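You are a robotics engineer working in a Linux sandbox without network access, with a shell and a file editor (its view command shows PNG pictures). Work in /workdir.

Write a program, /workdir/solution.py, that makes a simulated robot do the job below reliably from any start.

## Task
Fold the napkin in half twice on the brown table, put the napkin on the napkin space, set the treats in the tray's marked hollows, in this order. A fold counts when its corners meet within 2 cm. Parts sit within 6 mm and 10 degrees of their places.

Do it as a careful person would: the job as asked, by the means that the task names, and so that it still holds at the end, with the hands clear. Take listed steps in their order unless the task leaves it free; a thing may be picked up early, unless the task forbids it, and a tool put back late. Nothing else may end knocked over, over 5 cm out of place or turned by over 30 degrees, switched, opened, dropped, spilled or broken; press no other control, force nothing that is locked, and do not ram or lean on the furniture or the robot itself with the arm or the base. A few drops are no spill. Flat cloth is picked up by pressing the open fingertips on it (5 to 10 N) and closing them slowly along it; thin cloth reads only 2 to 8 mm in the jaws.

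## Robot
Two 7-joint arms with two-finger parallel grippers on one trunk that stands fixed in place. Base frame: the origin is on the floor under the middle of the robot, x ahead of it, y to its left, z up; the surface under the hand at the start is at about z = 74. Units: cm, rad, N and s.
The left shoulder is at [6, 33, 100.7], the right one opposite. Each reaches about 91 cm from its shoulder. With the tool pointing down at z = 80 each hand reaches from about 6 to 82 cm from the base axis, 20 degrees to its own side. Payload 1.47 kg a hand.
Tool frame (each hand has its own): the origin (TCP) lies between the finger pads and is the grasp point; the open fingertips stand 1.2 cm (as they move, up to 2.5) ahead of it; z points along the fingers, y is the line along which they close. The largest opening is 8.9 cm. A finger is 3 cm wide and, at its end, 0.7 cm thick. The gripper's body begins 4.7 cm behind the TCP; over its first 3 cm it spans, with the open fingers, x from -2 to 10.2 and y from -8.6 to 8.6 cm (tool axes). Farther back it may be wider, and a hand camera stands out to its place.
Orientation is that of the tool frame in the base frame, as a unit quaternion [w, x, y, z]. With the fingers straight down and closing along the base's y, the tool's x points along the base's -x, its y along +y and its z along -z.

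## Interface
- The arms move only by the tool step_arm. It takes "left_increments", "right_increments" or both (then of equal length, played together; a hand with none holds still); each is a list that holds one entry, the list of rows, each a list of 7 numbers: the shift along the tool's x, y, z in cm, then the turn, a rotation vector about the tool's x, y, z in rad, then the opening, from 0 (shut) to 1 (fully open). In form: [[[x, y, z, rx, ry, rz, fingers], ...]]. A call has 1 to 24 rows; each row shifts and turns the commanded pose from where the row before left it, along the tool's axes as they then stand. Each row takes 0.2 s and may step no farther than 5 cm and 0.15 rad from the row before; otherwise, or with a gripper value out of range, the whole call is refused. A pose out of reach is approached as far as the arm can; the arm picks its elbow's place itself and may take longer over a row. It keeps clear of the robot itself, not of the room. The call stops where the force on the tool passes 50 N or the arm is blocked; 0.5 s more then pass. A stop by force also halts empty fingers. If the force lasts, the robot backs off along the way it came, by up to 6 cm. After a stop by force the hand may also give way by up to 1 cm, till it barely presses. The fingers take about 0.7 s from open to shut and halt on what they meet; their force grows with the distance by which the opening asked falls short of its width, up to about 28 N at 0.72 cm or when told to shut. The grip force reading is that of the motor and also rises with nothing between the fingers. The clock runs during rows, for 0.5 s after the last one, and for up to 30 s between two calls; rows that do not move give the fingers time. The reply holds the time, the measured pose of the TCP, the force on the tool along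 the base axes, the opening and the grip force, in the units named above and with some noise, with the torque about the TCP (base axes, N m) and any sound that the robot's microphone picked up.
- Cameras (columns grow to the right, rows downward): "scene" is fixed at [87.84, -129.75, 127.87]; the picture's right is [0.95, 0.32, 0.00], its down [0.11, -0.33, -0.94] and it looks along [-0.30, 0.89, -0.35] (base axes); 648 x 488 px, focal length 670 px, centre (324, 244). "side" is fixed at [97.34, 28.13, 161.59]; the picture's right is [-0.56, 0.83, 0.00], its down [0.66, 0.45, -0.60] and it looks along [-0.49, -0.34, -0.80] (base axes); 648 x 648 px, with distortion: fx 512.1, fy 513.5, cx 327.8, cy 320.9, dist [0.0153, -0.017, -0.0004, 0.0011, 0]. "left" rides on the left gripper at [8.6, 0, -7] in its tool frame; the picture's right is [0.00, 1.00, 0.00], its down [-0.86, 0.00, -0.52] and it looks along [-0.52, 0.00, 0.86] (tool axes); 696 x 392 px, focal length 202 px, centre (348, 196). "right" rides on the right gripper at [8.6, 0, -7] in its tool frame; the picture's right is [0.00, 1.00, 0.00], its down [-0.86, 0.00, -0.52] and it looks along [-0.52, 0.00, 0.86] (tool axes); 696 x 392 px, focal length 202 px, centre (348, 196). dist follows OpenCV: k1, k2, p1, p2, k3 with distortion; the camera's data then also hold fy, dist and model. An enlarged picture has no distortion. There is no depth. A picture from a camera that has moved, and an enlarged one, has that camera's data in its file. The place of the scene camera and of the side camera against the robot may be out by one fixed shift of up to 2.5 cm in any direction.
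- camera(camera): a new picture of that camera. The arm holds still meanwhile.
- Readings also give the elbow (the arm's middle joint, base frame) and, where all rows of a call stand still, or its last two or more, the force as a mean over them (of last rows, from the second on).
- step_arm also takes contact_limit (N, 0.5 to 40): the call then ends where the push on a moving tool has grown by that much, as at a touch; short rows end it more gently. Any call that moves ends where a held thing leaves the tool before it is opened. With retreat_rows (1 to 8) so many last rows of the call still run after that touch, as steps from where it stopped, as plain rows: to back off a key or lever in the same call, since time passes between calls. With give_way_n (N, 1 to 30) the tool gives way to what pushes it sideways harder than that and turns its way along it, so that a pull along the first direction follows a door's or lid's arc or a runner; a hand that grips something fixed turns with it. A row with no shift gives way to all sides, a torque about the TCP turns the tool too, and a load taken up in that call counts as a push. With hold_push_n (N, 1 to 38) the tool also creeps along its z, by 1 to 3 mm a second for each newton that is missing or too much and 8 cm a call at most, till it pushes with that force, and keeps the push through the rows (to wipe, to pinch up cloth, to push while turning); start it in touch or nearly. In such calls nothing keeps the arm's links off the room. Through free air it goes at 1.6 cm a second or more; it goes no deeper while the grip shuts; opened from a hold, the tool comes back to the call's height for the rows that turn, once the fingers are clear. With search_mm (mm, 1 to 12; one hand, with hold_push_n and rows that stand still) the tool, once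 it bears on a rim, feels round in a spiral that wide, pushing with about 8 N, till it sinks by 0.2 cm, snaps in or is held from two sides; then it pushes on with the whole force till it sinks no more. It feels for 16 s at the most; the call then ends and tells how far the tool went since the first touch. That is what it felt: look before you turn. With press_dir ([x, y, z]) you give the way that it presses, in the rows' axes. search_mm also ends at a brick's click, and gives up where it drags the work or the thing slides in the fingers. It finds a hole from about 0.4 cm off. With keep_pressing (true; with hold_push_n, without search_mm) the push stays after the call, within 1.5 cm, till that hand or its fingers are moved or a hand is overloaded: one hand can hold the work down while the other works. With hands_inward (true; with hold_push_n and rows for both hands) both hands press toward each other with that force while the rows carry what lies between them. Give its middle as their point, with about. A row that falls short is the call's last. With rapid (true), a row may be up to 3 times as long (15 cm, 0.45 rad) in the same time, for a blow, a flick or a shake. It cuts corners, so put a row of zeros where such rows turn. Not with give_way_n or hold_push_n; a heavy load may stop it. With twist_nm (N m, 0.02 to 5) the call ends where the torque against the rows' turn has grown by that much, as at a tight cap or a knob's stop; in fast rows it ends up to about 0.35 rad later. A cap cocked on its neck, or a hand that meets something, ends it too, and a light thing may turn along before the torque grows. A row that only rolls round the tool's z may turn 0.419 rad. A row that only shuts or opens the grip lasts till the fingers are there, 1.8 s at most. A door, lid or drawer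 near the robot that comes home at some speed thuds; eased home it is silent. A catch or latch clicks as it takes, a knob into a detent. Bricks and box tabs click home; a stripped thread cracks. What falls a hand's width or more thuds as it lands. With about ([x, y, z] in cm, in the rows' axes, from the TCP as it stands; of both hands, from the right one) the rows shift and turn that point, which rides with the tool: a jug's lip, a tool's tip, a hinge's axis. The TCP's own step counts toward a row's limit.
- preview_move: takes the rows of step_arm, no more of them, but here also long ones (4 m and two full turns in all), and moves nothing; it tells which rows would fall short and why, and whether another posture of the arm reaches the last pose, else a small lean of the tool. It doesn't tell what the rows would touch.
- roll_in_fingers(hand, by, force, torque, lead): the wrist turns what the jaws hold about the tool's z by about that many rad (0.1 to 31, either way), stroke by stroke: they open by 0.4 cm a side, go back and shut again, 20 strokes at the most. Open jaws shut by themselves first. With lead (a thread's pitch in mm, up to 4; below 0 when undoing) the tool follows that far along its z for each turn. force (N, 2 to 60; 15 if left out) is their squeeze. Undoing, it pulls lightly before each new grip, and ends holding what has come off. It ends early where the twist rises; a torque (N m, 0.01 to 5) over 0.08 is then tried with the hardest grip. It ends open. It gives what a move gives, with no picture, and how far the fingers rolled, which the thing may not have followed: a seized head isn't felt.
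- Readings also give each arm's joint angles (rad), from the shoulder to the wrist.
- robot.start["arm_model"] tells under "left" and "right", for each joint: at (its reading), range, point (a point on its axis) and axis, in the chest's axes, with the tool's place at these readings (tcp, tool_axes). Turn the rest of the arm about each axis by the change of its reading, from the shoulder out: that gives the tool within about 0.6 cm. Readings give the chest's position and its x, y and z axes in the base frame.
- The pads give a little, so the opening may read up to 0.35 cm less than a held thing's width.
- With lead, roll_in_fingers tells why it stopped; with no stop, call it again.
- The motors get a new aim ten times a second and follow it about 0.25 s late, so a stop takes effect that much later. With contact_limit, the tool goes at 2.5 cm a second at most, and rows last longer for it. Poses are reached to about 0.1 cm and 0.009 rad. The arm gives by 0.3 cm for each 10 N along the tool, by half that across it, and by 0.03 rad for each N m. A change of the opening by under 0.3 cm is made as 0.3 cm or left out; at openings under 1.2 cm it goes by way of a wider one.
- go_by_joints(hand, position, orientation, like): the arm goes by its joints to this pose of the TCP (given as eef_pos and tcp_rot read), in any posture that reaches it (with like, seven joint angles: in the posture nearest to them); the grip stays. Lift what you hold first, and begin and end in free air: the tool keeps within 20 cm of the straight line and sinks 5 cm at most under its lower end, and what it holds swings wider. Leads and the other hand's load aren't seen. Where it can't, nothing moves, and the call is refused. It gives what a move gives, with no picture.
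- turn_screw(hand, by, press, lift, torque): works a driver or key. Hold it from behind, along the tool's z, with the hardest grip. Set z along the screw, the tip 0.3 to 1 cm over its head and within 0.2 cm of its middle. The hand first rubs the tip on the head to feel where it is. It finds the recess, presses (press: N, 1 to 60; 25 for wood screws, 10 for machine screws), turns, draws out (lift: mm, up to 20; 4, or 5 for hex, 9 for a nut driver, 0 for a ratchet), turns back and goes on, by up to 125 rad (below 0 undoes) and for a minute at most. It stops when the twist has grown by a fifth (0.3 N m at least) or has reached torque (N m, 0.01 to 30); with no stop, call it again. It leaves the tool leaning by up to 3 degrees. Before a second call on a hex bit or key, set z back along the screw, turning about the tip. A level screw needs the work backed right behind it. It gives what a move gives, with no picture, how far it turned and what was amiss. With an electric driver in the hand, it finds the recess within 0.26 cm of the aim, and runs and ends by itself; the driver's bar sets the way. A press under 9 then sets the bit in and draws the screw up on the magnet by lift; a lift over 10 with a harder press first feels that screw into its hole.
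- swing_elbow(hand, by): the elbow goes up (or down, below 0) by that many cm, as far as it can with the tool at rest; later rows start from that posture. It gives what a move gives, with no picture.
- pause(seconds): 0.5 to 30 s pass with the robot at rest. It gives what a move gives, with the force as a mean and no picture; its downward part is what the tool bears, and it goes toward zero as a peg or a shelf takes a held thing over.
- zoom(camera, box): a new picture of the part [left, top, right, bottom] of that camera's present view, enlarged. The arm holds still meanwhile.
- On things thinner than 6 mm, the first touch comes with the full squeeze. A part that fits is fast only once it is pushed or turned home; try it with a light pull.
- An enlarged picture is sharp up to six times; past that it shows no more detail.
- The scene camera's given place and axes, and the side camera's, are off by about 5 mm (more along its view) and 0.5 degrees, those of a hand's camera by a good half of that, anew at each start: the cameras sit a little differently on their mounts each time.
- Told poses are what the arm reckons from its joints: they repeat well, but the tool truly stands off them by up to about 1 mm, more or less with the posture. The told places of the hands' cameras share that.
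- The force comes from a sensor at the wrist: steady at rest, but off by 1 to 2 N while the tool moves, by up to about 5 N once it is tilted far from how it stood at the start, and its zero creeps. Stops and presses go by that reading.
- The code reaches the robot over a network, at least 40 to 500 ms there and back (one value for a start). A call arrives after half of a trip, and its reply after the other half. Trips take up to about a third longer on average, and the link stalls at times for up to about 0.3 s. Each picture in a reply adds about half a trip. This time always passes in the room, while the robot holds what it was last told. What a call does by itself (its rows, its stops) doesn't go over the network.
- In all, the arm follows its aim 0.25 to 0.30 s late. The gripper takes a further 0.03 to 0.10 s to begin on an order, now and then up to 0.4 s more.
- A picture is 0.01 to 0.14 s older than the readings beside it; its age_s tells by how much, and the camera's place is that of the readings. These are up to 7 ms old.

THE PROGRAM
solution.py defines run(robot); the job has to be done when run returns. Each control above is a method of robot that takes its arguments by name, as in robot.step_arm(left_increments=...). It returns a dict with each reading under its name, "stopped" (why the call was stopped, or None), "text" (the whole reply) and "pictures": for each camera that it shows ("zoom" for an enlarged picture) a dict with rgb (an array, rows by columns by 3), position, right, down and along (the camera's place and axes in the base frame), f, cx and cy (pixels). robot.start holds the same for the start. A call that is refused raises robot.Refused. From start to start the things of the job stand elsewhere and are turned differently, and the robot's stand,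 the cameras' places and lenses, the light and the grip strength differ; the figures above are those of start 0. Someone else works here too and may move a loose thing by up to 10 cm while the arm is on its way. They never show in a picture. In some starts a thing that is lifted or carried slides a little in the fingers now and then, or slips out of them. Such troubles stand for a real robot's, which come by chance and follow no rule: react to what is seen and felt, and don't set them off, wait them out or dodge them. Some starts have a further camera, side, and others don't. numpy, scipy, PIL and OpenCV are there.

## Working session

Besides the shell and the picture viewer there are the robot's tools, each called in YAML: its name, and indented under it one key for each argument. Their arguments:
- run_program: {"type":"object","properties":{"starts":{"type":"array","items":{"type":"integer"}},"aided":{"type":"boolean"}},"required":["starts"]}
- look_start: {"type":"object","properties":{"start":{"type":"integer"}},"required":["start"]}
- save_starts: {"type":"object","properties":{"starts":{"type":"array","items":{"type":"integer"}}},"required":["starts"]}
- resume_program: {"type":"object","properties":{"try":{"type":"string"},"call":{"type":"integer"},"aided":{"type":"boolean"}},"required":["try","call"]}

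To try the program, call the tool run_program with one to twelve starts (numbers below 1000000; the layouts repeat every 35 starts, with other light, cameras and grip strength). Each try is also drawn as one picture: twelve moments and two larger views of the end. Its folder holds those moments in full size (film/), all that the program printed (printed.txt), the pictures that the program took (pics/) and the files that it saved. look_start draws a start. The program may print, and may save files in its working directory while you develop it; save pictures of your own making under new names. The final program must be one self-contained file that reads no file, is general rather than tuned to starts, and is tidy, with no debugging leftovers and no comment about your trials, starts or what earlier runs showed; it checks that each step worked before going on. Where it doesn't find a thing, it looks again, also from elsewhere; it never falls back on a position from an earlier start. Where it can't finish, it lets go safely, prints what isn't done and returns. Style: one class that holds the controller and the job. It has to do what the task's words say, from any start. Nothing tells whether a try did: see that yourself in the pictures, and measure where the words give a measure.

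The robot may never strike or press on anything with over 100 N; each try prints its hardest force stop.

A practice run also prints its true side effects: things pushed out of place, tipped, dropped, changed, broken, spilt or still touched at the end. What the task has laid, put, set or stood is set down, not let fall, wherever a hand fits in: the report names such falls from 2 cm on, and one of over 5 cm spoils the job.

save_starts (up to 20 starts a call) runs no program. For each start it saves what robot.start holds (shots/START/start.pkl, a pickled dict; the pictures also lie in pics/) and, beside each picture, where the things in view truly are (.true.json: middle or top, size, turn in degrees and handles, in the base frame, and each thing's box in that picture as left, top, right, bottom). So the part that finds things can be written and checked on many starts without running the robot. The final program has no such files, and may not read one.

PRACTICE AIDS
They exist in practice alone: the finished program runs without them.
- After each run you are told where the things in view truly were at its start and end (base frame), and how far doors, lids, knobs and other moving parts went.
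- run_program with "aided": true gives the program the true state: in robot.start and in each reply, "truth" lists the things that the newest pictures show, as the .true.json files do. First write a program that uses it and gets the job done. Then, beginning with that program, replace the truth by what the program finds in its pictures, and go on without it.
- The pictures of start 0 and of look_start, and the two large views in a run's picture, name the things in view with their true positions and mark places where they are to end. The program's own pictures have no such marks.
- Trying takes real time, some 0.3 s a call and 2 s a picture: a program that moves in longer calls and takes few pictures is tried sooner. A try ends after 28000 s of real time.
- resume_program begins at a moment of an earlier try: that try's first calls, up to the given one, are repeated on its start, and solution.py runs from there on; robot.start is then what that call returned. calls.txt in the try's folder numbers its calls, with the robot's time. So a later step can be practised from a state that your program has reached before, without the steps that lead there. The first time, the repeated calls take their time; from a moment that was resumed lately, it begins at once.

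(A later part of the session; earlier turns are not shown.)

View /workdir/v/m.png

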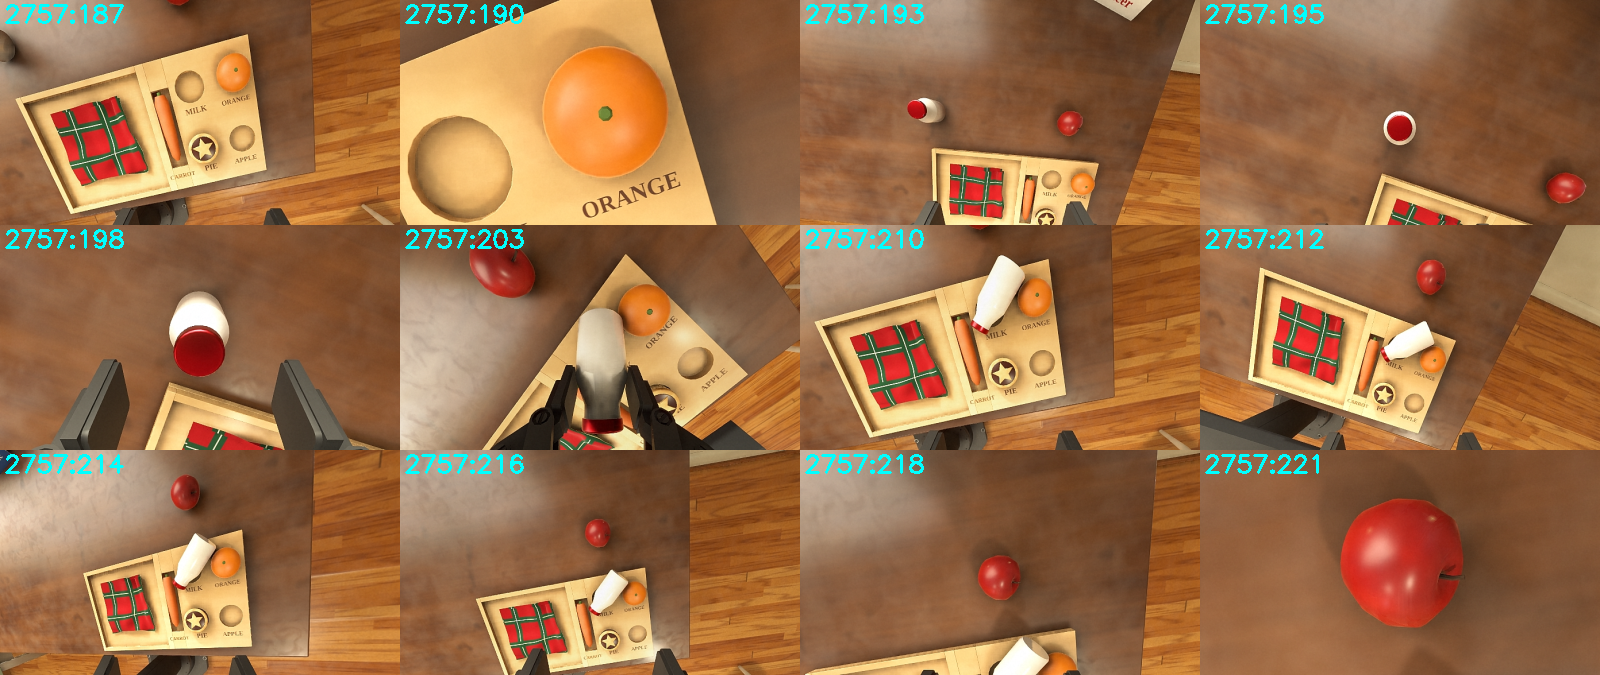

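```bash
cd /workdir && ls && wc -l src/*.py && cat src/a_head.py src/b_motion.py
```

```text
__pycache__
al.py
ana.py
build.py
cl.py
core.py
corr.py
counter.txt
cs.py
data.py
dev.py
draw.py
exp
fw.py
kin.py
means.py
modes.py
mont.py
mounts.pkl
ms.py
ms2.py
offs.py
pc.py
pics
pin.py
pm.py
prep.py
rec.py
rec2.py
rec3.py
reg.py
runs
sc.py
short.sh
shots
solution.py
src
src_v1
stage.py
start0
stats.py
sub.py
t1.py
t10.py
t11.py
t12.py
t13.py
t14.py
t15.py
t16.py
t17.py
t18.py
t19.py
t2.py
t3.py
t4.py
t5.py
t6.py
t7.py
t8.py
t9.py
tab.py
tools_truth.py
tplan.py
tplan2.py
tplan3.py
tv.py
v
views.py
  299 src/a_head.py
  131 src/b_motion.py
   68 src/c_camera.py
   58 src/d_napkin_vision.py
  131 src/e_thing_vision.py
   57 src/f_survey.py
  270 src/g_cloth.py
  311 src/h_treats.py
   32 src/i_job.py
 1357 total
"""Fold a napkin twice, lay it on its space in the tray, then set the treats in their hollows."""
import functools
import itertools
from collections import namedtuple

import cv2
import numpy as np
from scipy import ndimage, optimize
from scipy.spatial.transform import Rotation

HANDS = ('left', 'right')
UP = np.array([0., 0., 1.])
TABLE = 74.0
FULL_OPENING = 8.89
CAMERA_IN_TOOL = np.array([8.6, 0., -7.])
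CLEAR_RAY = np.array([-0.24, 0., 0.97])  # middle of the view that the fingers leave free (tool axes)
REST_POSTURE = np.array([0., 0., 0., 2., 0., 1., 0.])
EASY_REACH = 83  # from a shoulder along the table
HANDY = np.array([42., 12.])  # where both hands work with ease
MOUNT_ERROR = np.array([0.25, 0.25, 0.3, 0.005, 0.005, 0.005])  # usual shift and turn of a hand camera

NAPKIN, PITCH, BAND = 32.0, 6.4, 1.8  # side, and spacing and width of its green bands


class Failed(Exception):
    """A step could not be done."""


def heading(degrees):
    return np.array([np.cos(np.radians(degrees)), np.sin(np.radians(degrees)), 0.])


def bearing(v):
    return np.degrees(np.arctan2(v[1], v[0]))


def wrap(degrees, period=360.):
    return (degrees + period / 2) % period - period / 2


def tilt(direction):
    return np.degrees(np.arccos(np.clip(direction[2], -1, 1)))


def at(point, z):
    return np.array([point[0], point[1], z], float)


def apart(a, b):
    return np.hypot(a[0] - b[0], a[1] - b[1])


def turn(axis, degrees):
    return Rotation.from_rotvec(np.asarray(axis) * np.radians(degrees)).as_matrix()


def leaning(toward, degrees):
    """Rotation that tips the hand's body toward a bearing."""
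    return turn(heading(toward + 90), degrees)


def pointing_down(camera_side):
    """Tool axes with the fingers straight down and the camera on the given bearing."""
    return np.stack([heading(camera_side), heading(camera_side - 90), -UP], axis=1)


def lean_of(axes):
    """Degrees by which a hand's body leans away from its camera's side."""
    return np.degrees(np.arctan2(axes[2, 0], -axes[2, 2]))


def tip_ahead(opening):
    """How far the fingertips stand ahead of the TCP."""
    return np.interp(opening, [0, 3, 4.5, 6, 7, 8, 8.9], [2.5, 2.47, 2.36, 2.15, 1.9, 1.6, 1.2])


def redness(rgb):
    return (rgb[..., 0] - rgb[..., 1]) / (rgb[..., 0] + rgb[..., 1] + 20)


def plaid(along, across):
    """The napkin's redness at these distances from a crossing of its bands."""
    band = [np.clip(0.5 + 5 * (BAND / 2 - np.abs(wrap(d, PITCH))), 0, 1) for d in (along[:, None], across[None, :])]
    return (0.6 - np.maximum(*band)).astype(np.float32)


def best_match(image, template):
    """Correlation of the template's best fit and the (row, column) of its middle there."""
    scores = cv2.matchTemplate(np.nan_to_num(image, nan=0.15), template, cv2.TM_CCOEFF_NORMED)
    row, column = np.unravel_index(scores.argmax(), scores.shape)
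    scores = np.pad(scores, 1, mode='reflect')
    lines = scores[row:row + 3, column + 1], scores[row + 1, column:column + 3]
    fraction = [0.5 * (a - c) / min(a - 2 * b + c, -1e-6) for a, b, c in lines]
    return scores.max(), np.array([row, column]) + fraction + (np.array(template.shape) - 1) / 2


def place_of(places, index):
    return places[0, 0] + index[0] * (places[1, 0] - places[0, 0]) + index[1] * (places[0, 1] - places[0, 0])


def brightness(rgb):
    return np.log(rgb[..., 1] + rgb[..., 2] + 40)


def yellowness(rgb):
    return 1.5 * np.log(rgb[..., 0] + rgb[..., 1] + 40)


def warmth(rgb):
    return np.log(np.maximum(rgb[..., 0] - rgb[..., 2], 0) + 40)


def depth_of_colour(rgb):
    return 2 * np.log((rgb[..., 0] + 20) / (rgb[..., 1] + rgb[..., 2] + 40))


def ring(radius, sign=1, centre=(0, 0)):
    """Outline rows (x, y, nx, ny); the normals point inward for sign 1."""
    out = np.array([heading(a)[:2] for a in np.arange(0, 360, 10)])
    return np.c_[centre + radius * out, -sign * out]


def polygon(corners, sign=1):
    """Outline rows of a counter-clockwise polygon."""
    rows = []
    for a, b in zip(np.array(corners, float), np.roll(corners, -1, axis=0)):
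        length = np.linalg.norm(b - a)
        normal = sign * np.array([a[1] - b[1], b[0] - a[0]]) / length
        count = int(np.ceil(length / 0.6))
        rows += [np.r_[a + (b - a) * (n + 0.5) / count, normal] for n in range(count)]
    return np.array(rows)


def rectangle(length, width, sign=1, centre=(0, 0)):
    return polygon(np.array([(-1, -1), (1, -1), (1, 1), (-1, 1)]) * [length / 2, width / 2] + centre, sign)


def mirrored(side):
    """Outline rows of a shape that is the same on both sides of its axis."""
    return polygon([(x, -y) for x, y in side] + side[::-1])


def placed(local, centre, angle):
    """Points given along and to the left of a bearing, in the base frame."""
    local = np.asarray(local, float)
    return centre + local[..., :1] * heading(angle) + local[..., 1:2] * heading(angle + 90)


def outside(points, centre, angle, size):
    """How far points lie outside a rectangle; below zero within it."""
    local = (points - centre) @ np.c_[heading(angle), heading(angle + 90)]
    return (np.abs(local) - np.divide(size, 2)).max(-1)


# How the hands hold a crease.
#   half: half their spacing; splay: how far each leans outward; skew: how far the jaws are turned off the crease
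#   back_to_back: whether their cameras face away from each other
#   length: cloth that hangs from the fingertips; tilt: their lean as it touches down
#   drag, tail: how far it is drawn along while and after it is lowered
Hold = namedtuple('Hold', 'half splay back_to_back skew length tilt drag tail', defaults=[0] * 5)
CARRYING = Hold(0, {'right': 0}, True)
SCOOP_LEAN = 40
BITE = np.array([4.8, 3.0])  # where the folded napkin is taken hold of
BULK = np.array([-0.7, 0.7])  # the folded napkin's middle, from that of its top layer's pattern
RUN_UP = 41.5, 56  # least and most distance from the tray's middle at which it is lined up

# How a fold is made.
#   size, result: the napkin before and after; offsets: of each pinch from its even place
#   marks: the crossing by each pinch, and how far that may shift the pinch along the crease
#   opening, rate: from where and by how much a row the jaws close; least: what they read with all layers in them
#   direction, lean: how it is best laid down; behind: where its middle then lies from the fingertips
#   quarter: the turn from there to its new bearing
Fold = namedtuple('Fold', 'hold size result offsets marks opening rate least direction lean behind quarter')
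OPEN, STRIP, SQUARE = (NAPKIN, NAPKIN), (NAPKIN, NAPKIN / 2), (NAPKIN / 2, NAPKIN / 2)
FIRST_FOLD = Fold(Hold(14.0, {'left': 0, 'right': 0}, False, skew=-5.5, length=13.7, tilt=15, drag=2.0, tail=0.7),
                  OPEN, STRIP, offsets={'left': (-0.08, 0), 'right': (-0.17, 0)},
                  marks={'left': (-12.8, 0.7), 'right': (12.8, 0.7)},
                  opening=4.6, rate=0.575, least=0.08, direction=110, lean=35, behind=5.3, quarter=90)
SECOND_FOLD = Fold(Hold(5.7, {'left': 12, 'right': 12}, True, skew=0, length=12.0, tilt=25, drag=3.5, tail=3.0),
                   STRIP, SQUARE, offsets={'left': (-0.2, 0.3), 'right': (-0.2, -0.6)},
                   marks={'left': (-1.6, 0), 'right': (4.8, 0.7)},
                   opening=8.0, rate=0.42, least=0.18, direction=200, lean=26, behind=3.35, quarter=0)


def on_crease(hold, middle, toward, lean=0., opening=None):
    """Waypoint with the shut fingertips on a crease that is to be laid down toward a bearing."""
    waypoint = {}
    for hand, splay in hold.splay.items():
        side = toward + (90 if hand == 'right' else -90)
        axes = leaning(toward, lean) @ leaning(side, splay) @ pointing_down(hold.skew + (side if hold.back_to_back else toward - 90))
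        tip = middle + hold.half * heading(side) + 1.5 * np.sin(np.radians(splay)) * UP
        waypoint[hand] = tip - tip_ahead(0) * axes[:, 2], axes, opening
    return waypoint


def laying(hold, start, toward, end, direction, lean):
    """Two lists of (fingertips, bearing, lean): cloth is lifted at start and carried hanging, then laid flat up to end."""
    forward, run = heading(direction), hold.length + hold.drag
    touch = end - (run + hold.tail) * forward
    hanging = touch - 1.5 * forward + (hold.length + 2) * UP
    carried = [(at(start + share * (hanging - start), hanging[2]), toward + share * (direction - toward),
                hold.tilt * share ** 2) for share in np.linspace(0, 1, 9)] + [(hanging, direction, hold.tilt)]
    sinking = [(touch + run * (1 - (1 - share) ** 1.4) * forward + np.interp(share, (0, 1), (hold.length - 0.3, 1.5)) * UP,
                direction, np.interp(share, (0.3, 0.9), (hold.tilt, lean))) for share in np.linspace(0, 1, 9)]
    return carried, sinking + [(end + z * UP, direction, lean) for z in (1.5, 1 + lean / 150)]


def leaving(tip, toward, lean):
    """(fingertips, bearing, lean, opening) by which a crease that has been laid down is let go."""
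    steps = [(tip, toward, lean, opening) for opening in np.interp(range(4), (0, 2), (1.3, 4 - lean / 16))]
    return steps + [(tip + ahead * heading(toward) + rise * UP, toward, lean * (rise < 5), None)
                    for ahead, rise in ((2, 1.8), (2 + lean / 25, 3.7), (3 + lean / 25, 12))]


def lining_up(middle, angle, place, direction):
    """(middle, bearing) of the folded napkin as it is first turned and then slid."""
    return ([(middle, turned) for turned in np.linspace(angle, direction, 2 + int(abs(direction - angle) / 4))]
            + [(point, direction) for point in np.linspace(middle, place, 2 + int(apart(middle, place) / 3))[1:]])


def scooping(bite, toward, ahead, opening, rise=0.):
    """Waypoint with the lower fingertip just off the table, this far ahead of where it is to take hold."""
    axes = on_crease(CARRYING, bite, toward, SCOOP_LEAN)['right'][1]
    lower = leaning(toward, SCOOP_LEAN) @ heading(toward)
    lip = at(bite + ahead * heading(toward), TABLE + 0.08 - 0.7 * lower[2] + rise)
    return {'right': (lip - lower * opening / 2 - axes[:, 2] * tip_ahead(opening), axes, opening)}


def drawing(start, toward, end, direction):
    """(fingertips, bearing, lean) by which scooped cloth is drawn low along the table and over the tray's rim."""
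    length, steps = apart(start, end), []
    for rest in np.linspace(length - 0.3, 0, 16):
        height = np.interp(rest, (0, 2, 9, length - 9, length - 3), (2.3, 2.6, 3.5, 3.5, 1.5))
        steps.append((at(end + (start - end) * rest / length, TABLE + height),
                      direction + (toward - direction) * rest / length, np.interp(rest, (5, 13), (28, SCOOP_LEAN))))
    return steps + [(at(end, TABLE + 2), direction, 28)]


# outline, level: what is seen from above and how high it lies; bulge: how round it is there; turns: bearings to try
# tint: green's share between blue and red; squeeze: opening asked of the jaws; grip: height of the fingertips
Treat = namedtuple('Treat', 'outline level bulge turns features least tint width squeeze height grip hollow')
CARROT = mirrored([(-5.8, 0.9), (-4.6, 1.26), (1.2, 1.15), (4.95, 0.85), (5.9, 0.28)])
BOTTLE = mirrored([(-5.35, 2.4), (1.0, 2.4), (3.3, 1.5), (4.4, 1.5)])
FALLEN = 'fallen milk'
PIE = np.r_[ring(2.13, -1), polygon([heading(36 * n)[:2] * (0.95 if n % 2 else 2.0) for n in range(10)])]
TREATS = {
    'carrot': Treat(CARROT, 1.1, 1.1, range(0, 360, 6), [warmth], 0.78, (0.2, 0.6), 2.3, 1.5, 2.5, 0.2, (4.43, 0.)),
    'pie': Treat(PIE, 2.7, 0, range(0, 72, 9), [brightness], 0.45, None, 5.4, 4.9, 2.9, 1.25, (9.62, -4.5)),
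    'apple': Treat(ring(2.65), 2.6, 2.8, [0], [redness, depth_of_colour], 0.5, (-0.6, 0.18), 5.5, 4.0, 4.8, 1.3, (17.03, -4.5)),
    'orange': Treat(ring(2.8), 2.2, 2.2, [0], [warmth, depth_of_colour, yellowness], 0.55, (0.2, 0.8), 5.5, 3.8, 4.4, 1.25, (17.03, 6.2)),
    'milk': Treat(ring(1.62), 10.2, 0, [0], [redness, depth_of_colour], 0.6, (-0.6, 0.18), 4.8, 4.0, 10.4, 4.0, (9.62, 6.2)),
    FALLEN: Treat(BOTTLE, 2.4, 2.0, range(0, 360, 6), [brightness], 0.7, None, 4.8, 4.0, 4.8, 0.4, (9.62, 6.2)),
}
WANTED, LONG = [name for name in TREATS if name != FALLEN], ('carrot', FALLEN)
STEMS = {'apple': 2.5, 'orange': 2.2}  # how far the dark stalk or calyx lies from the fruit's middle
ASKEW = 12  # degrees by which a stem may seem to lean
DIRECTIONS = np.array([turn(UP, 137.508 * n) @ [np.sqrt(1 - z * z), 0, z] for n, z in enumerate(np.linspace(1, -1, 3000))])
TRAY_TOP, TRAY_FLOOR, TRAY_SIZE = TABLE + 1.8, TABLE + 0.8, (41.3, 23.0)
NAPKIN_SPACE, SPACE_SIDE = (-9.15, 0.), 20.85
TRAY_FRAME = np.r_[rectangle(*TRAY_SIZE), rectangle(SPACE_SIDE, SPACE_SIDE, -1, NAPKIN_SPACE),
                   rectangle(3.2, 14, -1, TREATS['carrot'].hollow)]
HOLLOWS = {name: ring(radius, -1, TREATS[name].hollow)
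           for name, radius in (('pie', 2.6), ('apple', 2.4), ('orange', 2.4), ('milk', 2.55))}


def in_hand_boxes(opening):
    """The room that a hand takes, as (lowest, highest) corners in the tool's axes."""
    return np.array([((-1.5, -opening / 2 - 1.0, -1), (1.5, opening / 2 + 1.0, 2.5)),
                     ((-2, -opening / 2 - 2.5, -4), (2, opening / 2 + 2.5, -1)),
                     ((-2, -8.6, -11), (2, 8.6, -4)),
                     ((2, -3, -13), (10.5, 3, -4.7)),
                     ((-4.5, -6.5, -26), (4.5, 6.5, -7.7))])


def surface(name, centre, angle):
    """Points on the sides and top of a treat whose outline lies at this place."""
    treat = TREATS[name]
    shape = treat.outline if name in LONG else ring(treat.width / 2)
    sections = [(1, treat.level), (0.6, treat.height)]
    if name == 'milk':
        sections = [(1, 2), (1, 4), (1, 6), (0.8, 8), (0.7, treat.height)]
    return np.concatenate([placed(size * shape[::2, :2], centre + (z - treat.level) * UP, angle)
                           for size, z in sections])


def holding(name, centre, floor, side, lean, roll=0.):
    """Pose of the hand round a treat that stands on a floor, with the camera on the given side."""
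    treat = TREATS[name]
    axes = turn(heading(side), roll) @ leaning(side + 180, lean) @ pointing_down(side)
    lowest = np.abs(axes[2]) @ [1.3, treat.width / 2 + 0.5, tip_ahead(treat.width)]
    contact = at(centre, floor + min(treat.level, treat.grip + 1.5))
    return contact + axes[:, 2] * (floor + treat.grip + lowest - contact[2]) / axes[2, 2], axes


def clearance(position, axes, opening, obstacles):
    local = ((obstacles - position) @ axes)[:, None]
    low, high = in_hand_boxes(opening).transpose(1, 0, 2)
    return np.linalg.norm(np.maximum(np.maximum(low - local, local - high), 0), axis=2).min(initial=99)


class TreatTrayJob:
    def __init__(self, robot):
        self.robot = robot
        self.now = robot.start
        self.chest = np.array(robot.start['chest position'], float)
        self.opening = {h: min(FULL_OPENING, robot.start[h + '_grip_width']) for h in HANDS}
        self.mount = {h: np.zeros(6) for h in HANDS}
        self.tray = None  # middle, bearing
        self.napkin = None  # middle, bearing, size; its creases lie ahead and to the right
        self.bounds = None  # lowest and highest corner of the area that is known to be table
        self.treats, self.seated = {}, set()

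    # ---------------------------------------------------------------- arms

    def call(self, control, **arguments):
        reply = getattr(self.robot, control)(**arguments)
        if 'left_eef_pos' in reply:
            self.now = reply
        return reply

    def pose(self, hand):
        w, x, y, z = self.now[hand + '_tcp_rot']
        return np.array(self.now[hand + '_eef_pos'], float), Rotation.from_quat([x, y, z, w]).as_matrix()

    def width(self, hand):
        return self.now[hand + '_grip_width']

    def shoulder(self, hand):
        return self.chest + self.robot.start['arm_model'][hand]['point'][0]

    def outward(self, hand, point):
        return bearing(point - self.shoulder(hand))

    def spare_reach(self, hand, position, axes):
        """Length left in the arm at this pose, below zero when it is out of reach."""
        span = position - 24.7 * axes[:, 2] - self.shoulder(hand)
        along = span @ axes[:, 2]
        return 64.9 - np.hypot(along, np.sqrt(span @ span - along ** 2) - 7.6)

    def strain(self, hand, position, axes):
        """By how much a pose is too far from the shoulder, or too near to it or to the rest of the robot."""
        wrist, spare = position - 24.7 * axes[:, 2], self.spare_reach(hand, position, axes)
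        other = apart(wrist, self.shoulder(HANDS[hand == 'left']))
        return max(1 - spare, (spare - 42) / 2, (22 - other) / 4,
                   (self.chest[0] + 17 - wrist[0]) / 4 * (abs(wrist[1]) < 33), 0)

    def posture(self, hand, position, axes):
        """Joint angles for a pose, with the elbow up and the wrist far from its limits."""
        model = self.robot.start['arm_model'][hand]
        points, directions = np.array(model['point']) + self.chest, np.array(model['axis'], float)
        low, high = np.array(model['range']).T
        angles = REST_POSTURE.copy()
        for step in range(80):
            rotation, shift, joints = np.eye(3), np.zeros(3), []
            for point, axis, change in zip(points, directions, angles - model['at']):
                joints.append((rotation @ point + shift, rotation @ axis))
                local = turn(axis, np.degrees(change))
                shift, rotation = shift + rotation @ (point - local @ point), rotation @ local
            tcp = rotation @ (self.chest + model['tcp']) + shift
            twist = Rotation.from_matrix(axes @ np.array(model['tool_axes']) @ rotation.T).as_rotvec()
            error = np.r_[(position - tcp) / 30, twist]
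            if step >= 40 and np.linalg.norm(error) < 2e-3:
                break
            jacobian = np.array([np.r_[np.cross(a, tcp - p) / 30, a] for p, a in joints]).T
            inverse = jacobian.T @ np.linalg.inv(jacobian @ jacobian.T + 1e-3 * np.eye(6))
            change = inverse @ error
            if step < 40:
                change += 0.3 * (np.eye(7) - inverse @ jacobian) @ (REST_POSTURE - angles)
            angles = np.clip(angles + change / max(1, np.abs(change).max() / 0.4), low + 0.08, high - 0.08)
        return angles

    def follow(self, waypoints, step=4.0, **options):
        """Move through waypoints {hand: (position, axes, opening or None)}; True if the last was reached."""
        last = {h: self.pose(h) for h in waypoints[0]}
        rows = {h: [] for h in last}
        for waypoint in waypoints:
            twists = {h: Rotation.from_matrix(last[h][1].T @ waypoint[h][1]).as_rotvec() for h in last}
            count = int(np.ceil(max(max(np.linalg.norm(waypoint[h][0] - last[h][0]) / step,
                                        np.linalg.norm(twists[h]) / 0.14, 0.5) for h in last)))
            for hand, (position, axes, opening) in waypoint.items():
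                if opening is not None:
                    self.opening[hand] = opening
                shift, frame = (position - last[hand][0]) / count, last[hand][1]
                for _ in range(count):
                    row = np.r_[frame.T @ shift, twists[hand] / count, self.opening[hand] / FULL_OPENING]
                    rows[hand].append(row.tolist())
                    frame = frame @ Rotation.from_rotvec(twists[hand] / count).as_matrix()
                last[hand] = position, axes
        for first in range(0, len(rows[hand]), 24):
            increments = {h + '_increments': [rows[h][first:first + 24]] for h in rows}
            if self.call('step_arm', **increments, **options)['stopped']:
                return False
        return all(self.is_at(h, *last[h]) for h in last)

    def is_at(self, hand, position, axes):
        here, frame = self.pose(hand)
        return np.linalg.norm(here - position) < 0.6 and Rotation.from_matrix(frame.T @ axes).magnitude() < 0.05

    def move(self, hand, position, axes=None, opening=None, **options):
        axes = self.pose(hand)[1] if axes is None else axes
        return self.follow([{hand: (position, axes, opening)}], **options)

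    def set_opening(self, hand, openings):
        position, axes = self.pose(hand)
        self.follow([{hand: (position, axes, opening)} for opening in openings])

    def aloft(self, hand, position, axes):
        """A place above all things on the table, over this one or as near to that as the arm reaches."""
        high = at(position, max(position[2], TABLE + 20))
        return high - 1.2 * max(0, 1 - self.spare_reach(hand, high, axes)) * heading(self.outward(hand, high))

    def travel(self, hand, position, axes, opening=None):
        """Bring an empty hand to a pose in free air, in a good posture."""
        if self.pose(hand)[0][2] < TABLE + 19:
            self.move(hand, self.aloft(hand, *self.pose(hand)))
        high = self.aloft(hand, position, axes)
        x, y, z, w = Rotation.from_matrix(axes).as_quat().tolist()
        try:
            self.call('go_by_joints', hand=hand, position=high.tolist(), orientation=[w, x, y, z],
                      like=self.posture(hand, high, axes).tolist())
        except self.robot.Refused:
            self.move(hand, high, axes)
        if opening is None and self.is_at(hand, position, axes):
            return True
        return self.follow([{hand: (high, axes, opening)}, {hand: (position, axes, None)}])

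    def park(self, hand):
        side = 1 if hand == 'left' else -1
        self.travel(hand, self.shoulder(hand) + [36, 14 * side, 10], pointing_down(20 * side), FULL_OPENING)
```

```bash
cd /workdir && cat src/g_cloth.py
```

```text
    # ---------------------------------------------------------------- napkin

    def see_napkin(self):
        """Look where the napkin lies, and that it lies as neatly as it should; gives its middle and bearing."""
        near, angle, size = self.napkin
        for farther, swing in (0, 0), (10, 40), (16, -40):
            view = self.look('right', near, 0.4 * size[0] + 12 + farther, 0.5 * size[0] + 24 + farther, swing)
            found = self.find_napkin(view, size, near, 12, angle + np.arange(-30, 31, 2.))
            self.note('stray', found and self.stray_cloth(view, *found, size))
            if found and (size == OPEN or self.stray_cloth(view, *found, size) < 3):
                self.napkin = *found, size
                self.note_treats(view, found[0])
                return found
        raise Failed('I do not see the napkin lie flat with its corners together')

    def hindrance(self, waypoints, patches, things):
        """How badly these poses, and these patches (middle, bearing, size) of cloth, fit the arms and the things."""
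        total = sum(max(0, 1.3 - outside(things, *patch).min(initial=99)) for patch in patches)
        for waypoint in waypoints:
            for hand, (position, axes, _) in waypoint.items():
                total += 2 * self.strain(hand, position, axes) + max(0, 2 - clearance(position, axes, 5, things))
        return total

    def plan_fold(self, fold, middle, toward):
        """The (end, direction, lean) that suits this fold and the step after it best."""
        hold, things, (low, high) = fold.hold, self.things(), self.bounds
        size = hold.length + hold.drag + hold.tail + 5, fold.size[1] + 1.5

        def plan(values):
            return at(values, TABLE), values[2], np.clip(values[3], 0, fold.lean)

        def cost(values):
            end, direction, lean = plan(values)
            steps = sum(laying(hold, middle, toward, end, direction, lean), [])[::2]
            poses = [on_crease(hold, *step) for step in steps + leaving(*steps[-1])[-2:]]
            laid, bed = (end - distance * heading(direction) for distance in (fold.behind, size[0] / 2 - 3))
            rim = placed(rectangle(*size), bed, direction)
            if fold.result == STRIP:
                poses += [on_crease(SECOND_FOLD.hold, laid + z * UP, direction + 90) for z in (0, 14)]
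            patches = [(tip, turned, (7, size[1])) for tip, turned, _ in steps[1:4]] + [(bed, direction, size)] * 4
            overhang = max(0, low[0] - rim[:, 0].min(), (rim[:, :2] - high).max())
            unusual = ((direction - fold.direction) / 20) ** 2 + ((values[3] - fold.lean) / 22) ** 2
            return self.hindrance(poses, patches, things) + 4 * overhang + unusual + apart(end, HANDY) / 30

        fits, spread = [], np.r_[np.zeros((1, 4)), np.diag([-6, 8, 12, -8])]
        for place, share in (HANDY, 1), (middle[:2], 0.4):
            first = np.array([*place, fold.direction, share * fold.lean])
            fits.append(optimize.minimize(cost, first, method='Nelder-Mead',
                                          options=dict(initial_simplex=first + spread, xatol=0.3, fatol=0.03)))
        best = min(fits, key=lambda fit: fit.fun)
        self.note('plan', best.fun, best.x, best.nfev)
        return plan(best.x)

    def reaching(self, hold, *step):
        """Waypoint on a crease, with the right hand leant outward as far as its reach needs."""
        for more in range(0, 15, 2):
            waypoint = on_crease(hold._replace(splay=dict(hold.splay, right=hold.splay['right'] + more)), *step)
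            if self.spare_reach('right', *waypoint['right'][:2]) > 0.9:
                break
        return waypoint

    def aim(self, fold):
        """Hover over the fold line and give each hand's pose on it as its own camera sees it, or None."""
        hold, (middle, toward, _) = fold.hold, self.napkin
        hover = self.reaching(hold._replace(half=max(hold.half, 11)), middle + 13 * UP, toward, 0, fold.opening)
        if not all([self.travel(hand, *hover[hand]) for hand in HANDS]):
            return None
        poses = {}
        for hand in HANDS:
            mark, leeway = placed((0, fold.marks[hand][0]), middle, toward), fold.marks[hand][1]
            view = self.shoot(hand, mark, 18)
            whole, seen = self.find_napkin(view, fold.size, middle, 11, [toward]), self.crossing(view, mark, toward, 2.2)
            self.note('mark', hand, None if seen is None else (seen, seen - mark))
            if seen is None or whole and abs((whole[0] - middle) @ heading(toward)) > 3:
                return None
            along, across = (seen - mark) @ np.c_[heading(toward), heading(toward + 90)]
            offset = np.add(fold.offsets[hand], (along, np.clip(across, -leeway, leeway)))
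            poses[hand] = self.reaching(hold, placed(offset, middle, toward), toward)[hand]
        return poses

    def press(self, hands, openings, force=7):
        """Press the fingertips on the cloth while the jaws go through these openings, one a row."""
        self.opening.update(dict.fromkeys(hands, openings[-1]))
        for _ in range(6):
            rows = [[[0] * 6 + [width / FULL_OPENING] for width in openings[:24]]]
            reply = self.call('step_arm', hold_push_n=force, **{hand + '_increments': rows for hand in hands})
            openings = openings[openings < max(map(self.width, hands))] if reply['stopped'] else openings[24:]
            if not len(openings):
                break

    def rise(self, hands, height):
        self.follow([{hand: (self.pose(hand)[0] + height * UP, self.pose(hand)[1], None) for hand in hands}])

    def pinch(self, fold, poses):
        """Press the open fingertips on the cloth and close them; if one hand misses, both smooth it and try again."""
        sunk = tip_ahead(0) - tip_ahead(fold.opening) - 0.9
        self.follow([{hand: (position + sunk * axes[:, 2] + z * UP, axes, fold.opening)
                      for hand, (position, axes, _) in poses.items()} for z in (5, 0)])
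        closing = np.linspace(fold.opening, 0, round(fold.opening / fold.rate) + 1)
        for _ in range(4):
            self.press(HANDS, np.r_[[fold.opening] * 3, closing, 0, 0])
            self.note('pinch', [(hand, self.width(hand)) for hand in poses])
            if all(fold.least <= self.width(hand) < 1 for hand in HANDS):
                return
            self.press(HANDS, np.linspace(1.2, fold.opening, 16))
        raise Failed('I cannot get hold of the napkin')

    def lead(self, hold, steps):
        """Take held cloth through these steps, going on after a stop for as long as it stays in the jaws."""
        route = [self.reaching(hold, *step) for step in steps]
        for _ in range(3):
            if self.follow(route, step=2.2) or min(self.width(hand) for hand in hold.splay) < 0.05:
                break
            here = self.pose('right')[0]
            route = route[np.argmin([np.linalg.norm(waypoint['right'][0] - here) for waypoint in route]):]

    def lay(self, hold, stages):
        for steps in stages:
            self.lead(hold, steps)
        self.follow([self.reaching(hold, *step) for step in leaving(*stages[-1][-1])])

    def slide(self, path, opening):
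        """Press the open fingertips on the cloth and slide it; the path gives their middle and the line they stand on."""
        height, routes = (tip_ahead(opening) + 0.5) * UP, []
        for hand, flip in itertools.product(HANDS, (90, -90)):
            poses = [(spot + height, pointing_down(line + flip)) for spot, line in path]
            cost = max(abs(wrap(bearing(axes[:, 0]) - self.outward(hand, position))) / 200 + self.strain(hand, position, axes)
                       + max(0, 1 - clearance(position, axes, opening, self.obstacles())) for position, axes in poses)
            routes.append((cost + 0.4 * (hand == 'left'), hand, poses))
        _, hand, poses = min(routes, key=lambda route: route[0])
        self.note('slide', hand, _, path[0][0], path[-1][0] - path[0][0], path[-1][1] - path[0][1])
        if hand == 'left':
            self.park('right')
        if self.travel(hand, poses[0][0] + 5 * UP, poses[0][1], opening) and self.move(hand, *poses[0], step=1.5):
            self.follow([{hand: (*pose, None)} for pose in poses[:1] * 3 + poses + poses[-1:]], step=0.8, hold_push_n=3.5)
        self.rise([hand], 5)
        if hand == 'left':
            self.park('left')

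    def draw_nearer(self):
        """Pull the open napkin along the table by its nearest corner, if the right hand cannot reach its middle line."""
        middle, toward, _ = self.napkin

        def lack(shift):
            return 1 - self.spare_reach('right', *on_crease(FIRST_FOLD.hold, middle + shift + 13 * UP, toward)['right'][:2])

        def cost(shift):
            overhang = self.bounds[0][0] - placed(rectangle(*OPEN), middle + shift, toward)[:, 0].min()
            crowding = self.hindrance([], [(middle + shift, toward, OPEN)], self.things())
            return max(0, lack(shift)) + 3 * crowding + max(0, overhang) / 4 + np.linalg.norm(shift) / 5

        if lack(0) > 2.5:
            shift = min((length * heading(toward + 45 + aside) for length in range(2, 20) for aside in range(-25, 26, 5)), key=cost)
            corner = middle + 17 * heading(toward + 45)
            self.slide([(spot, bearing(shift) + 90) for spot in (corner, corner + shift)], 5)
            self.napkin = middle + shift, toward, OPEN
            self.see_napkin()

    def fold(self, fold):
        """Lift the napkin by its middle line, so that it hangs double, and lay it down again."""
        for _ in range(4):
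            if fold.size == OPEN:
                self.make_way()
                self.draw_nearer()
            middle, toward = self.napkin[:2]
            end, direction, lean = self.plan_fold(fold, middle, toward)
            if poses := self.aim(fold):
                self.pinch(fold, poses)
                left, right = (position + tip_ahead(0) * axes[:, 2] for position, axes in map(self.pose, HANDS))
                hold = fold.hold._replace(half=apart(left, right) / 2)
                self.lay(hold, laying(hold, (left + right) / 2, toward, end, direction, lean))
                self.napkin = end - fold.behind * heading(direction), direction + fold.quarter, fold.result
            self.park('left')
            self.see_napkin()
            if self.napkin[2] == fold.result:
                return
        raise Failed('I cannot see where to take hold of the napkin')

    def lane(self, start):
        """Place near start, and bearing, from which the folded napkin can be drawn straight over the tray's end."""
        way = bearing(self.tray[0] - start) % 360
        direction = way + wrap(self.tray[1] - way, 180)
        run_up = np.clip((self.tray[0] - start) @ heading(direction), *RUN_UP)
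        return at(self.tray[0] - run_up * heading(direction), TABLE), direction

    def make_way(self):
        """Set aside the treats that stand where the folded napkin, or the hand that draws it, has to pass."""
        start, angle = self.napkin[:2] if self.napkin[2] == SQUARE else (at(HANDY + (3, -2), TABLE), SECOND_FOLD.direction)
        start = placed(BULK, start, angle)
        (place, direction), space = self.lane(start), at(placed(NAPKIN_SPACE, *self.tray), TABLE)
        patches = [(*step, SQUARE) for step in lining_up(start, angle, place, direction)[2:]]
        patches.append(((place + space) / 2, direction, (apart(place, space) + 16, 17)))
        bite = placed(BITE - BULK, place, direction)
        poses = [scooping(bite, direction, ahead, 3, min(max(0, ahead - 4), 2))['right'][:2]
                 for ahead in np.arange(0, apart(place, space) + 4, 3)]

        def blocks(name):
            points = surface(name, *self.treats[name]) if name in self.treats else np.zeros((0, 3))
            return min([outside(points, *patch).min(initial=99) for patch in patches]
                       + [clearance(*pose, 3, points) for pose in poses]) < 1

        for attempt, name in itertools.product(range(4), WANTED):
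            if blocks(name):
                self.locate(name)
            if blocks(name):
                self.fetch(name, attempt < 2, avoid=patches + [self.napkin, (at(HANDY, TABLE), 0, (32, 44))])
                self.locate(name)

    def shift_napkin(self, place, direction):
        """Slide the folded napkin to a place and bearing, with one fingertip holding its loose corners together."""
        middle, angle, _ = self.napkin
        steps = lining_up(placed(BULK, middle, angle), angle, place, direction)
        self.slide([(placed((-5.0, 1.2), *step), step[1] + 90) for step in steps], 8)
        self.napkin = placed(-BULK, place, direction), direction, SQUARE
        self.see_napkin()

    def lies_at(self, place, direction, leeway):
        middle, angle, _ = self.napkin
        return apart(placed(BULK, middle, angle), place) < leeway and abs(angle - direction) < 6

    def scoop(self, bite, toward):
        """Slide one finger under the second crease and shut the other on it; True if all layers are in the jaws."""
        pose = functools.partial(scooping, bite, toward)
        if not self.travel('right', *pose(4.2, 4, 12)['right']):
            return False
        self.follow([pose(4.2, 4, rise) for rise in (4, 0)])
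        self.follow([pose(0, opening) for opening in (*np.linspace(4, 0, 9), 0, 0)], step=0.7)
        self.note('scoop', self.width('right'))
        if self.width('right') > 0.175:
            return True
        self.follow([pose(0, opening) for opening in (1, 2, 3)] + [pose(5.2, 3, rise) for rise in (0.5, 10)], step=2)
        return False

    def nip(self, bite, toward):
        """Gather a second crease that lies too flat to be scooped, from above; True if all layers are in the jaws."""
        position, axes, _ = on_crease(CARRYING, bite + 0.6 * heading(toward) + 1.2 * UP, toward)['right']
        if self.travel('right', position + 4 * UP, axes, 6) and self.move('right', position, step=1.5):
            self.press(['right'], np.r_[6, 6, 6, np.linspace(6, 0, 13), 0])
            self.note('scoop', self.width('right'), 'nip')
            if self.width('right') > 0.175:
                return True
            self.set_opening('right', np.linspace(1.2, 4, 5))
        self.rise(['right'], 6)
        return False

    def move_napkin(self):
        """Line the folded napkin up before the tray, draw it onto its space and set it square there."""
        for take_hold in self.scoop, self.nip, self.scoop, self.nip, self.nip:
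            self.view_tray()
            self.make_way()
            place, direction = self.lane(self.napkin[0])
            if not self.lies_at(place, direction, 2.5):
                self.shift_napkin(place, direction)
            bite, toward = placed(BITE, *self.napkin[:2]), self.napkin[1]
            if self.lies_at(place, direction, 2.5) and take_hold(bite, toward):
                break
            self.see_napkin()
        else:
            raise Failed('I cannot get hold of the folded napkin')
        space = at(placed(NAPKIN_SPACE, *self.tray), TRAY_FLOOR + 0.2)
        self.lay(CARRYING, [drawing(bite, toward, placed(BITE - BULK, space, direction), direction)])
        self.napkin = placed(-BULK, space, direction), direction, SQUARE
        self.see_napkin()
        for _ in range(3):
            self.shift_napkin(space, direction)
            if self.lies_at(space, direction, 0.4):
                break
        if not self.lies_at(space, direction, 2):
            raise Failed('The napkin does not lie on its space')
```

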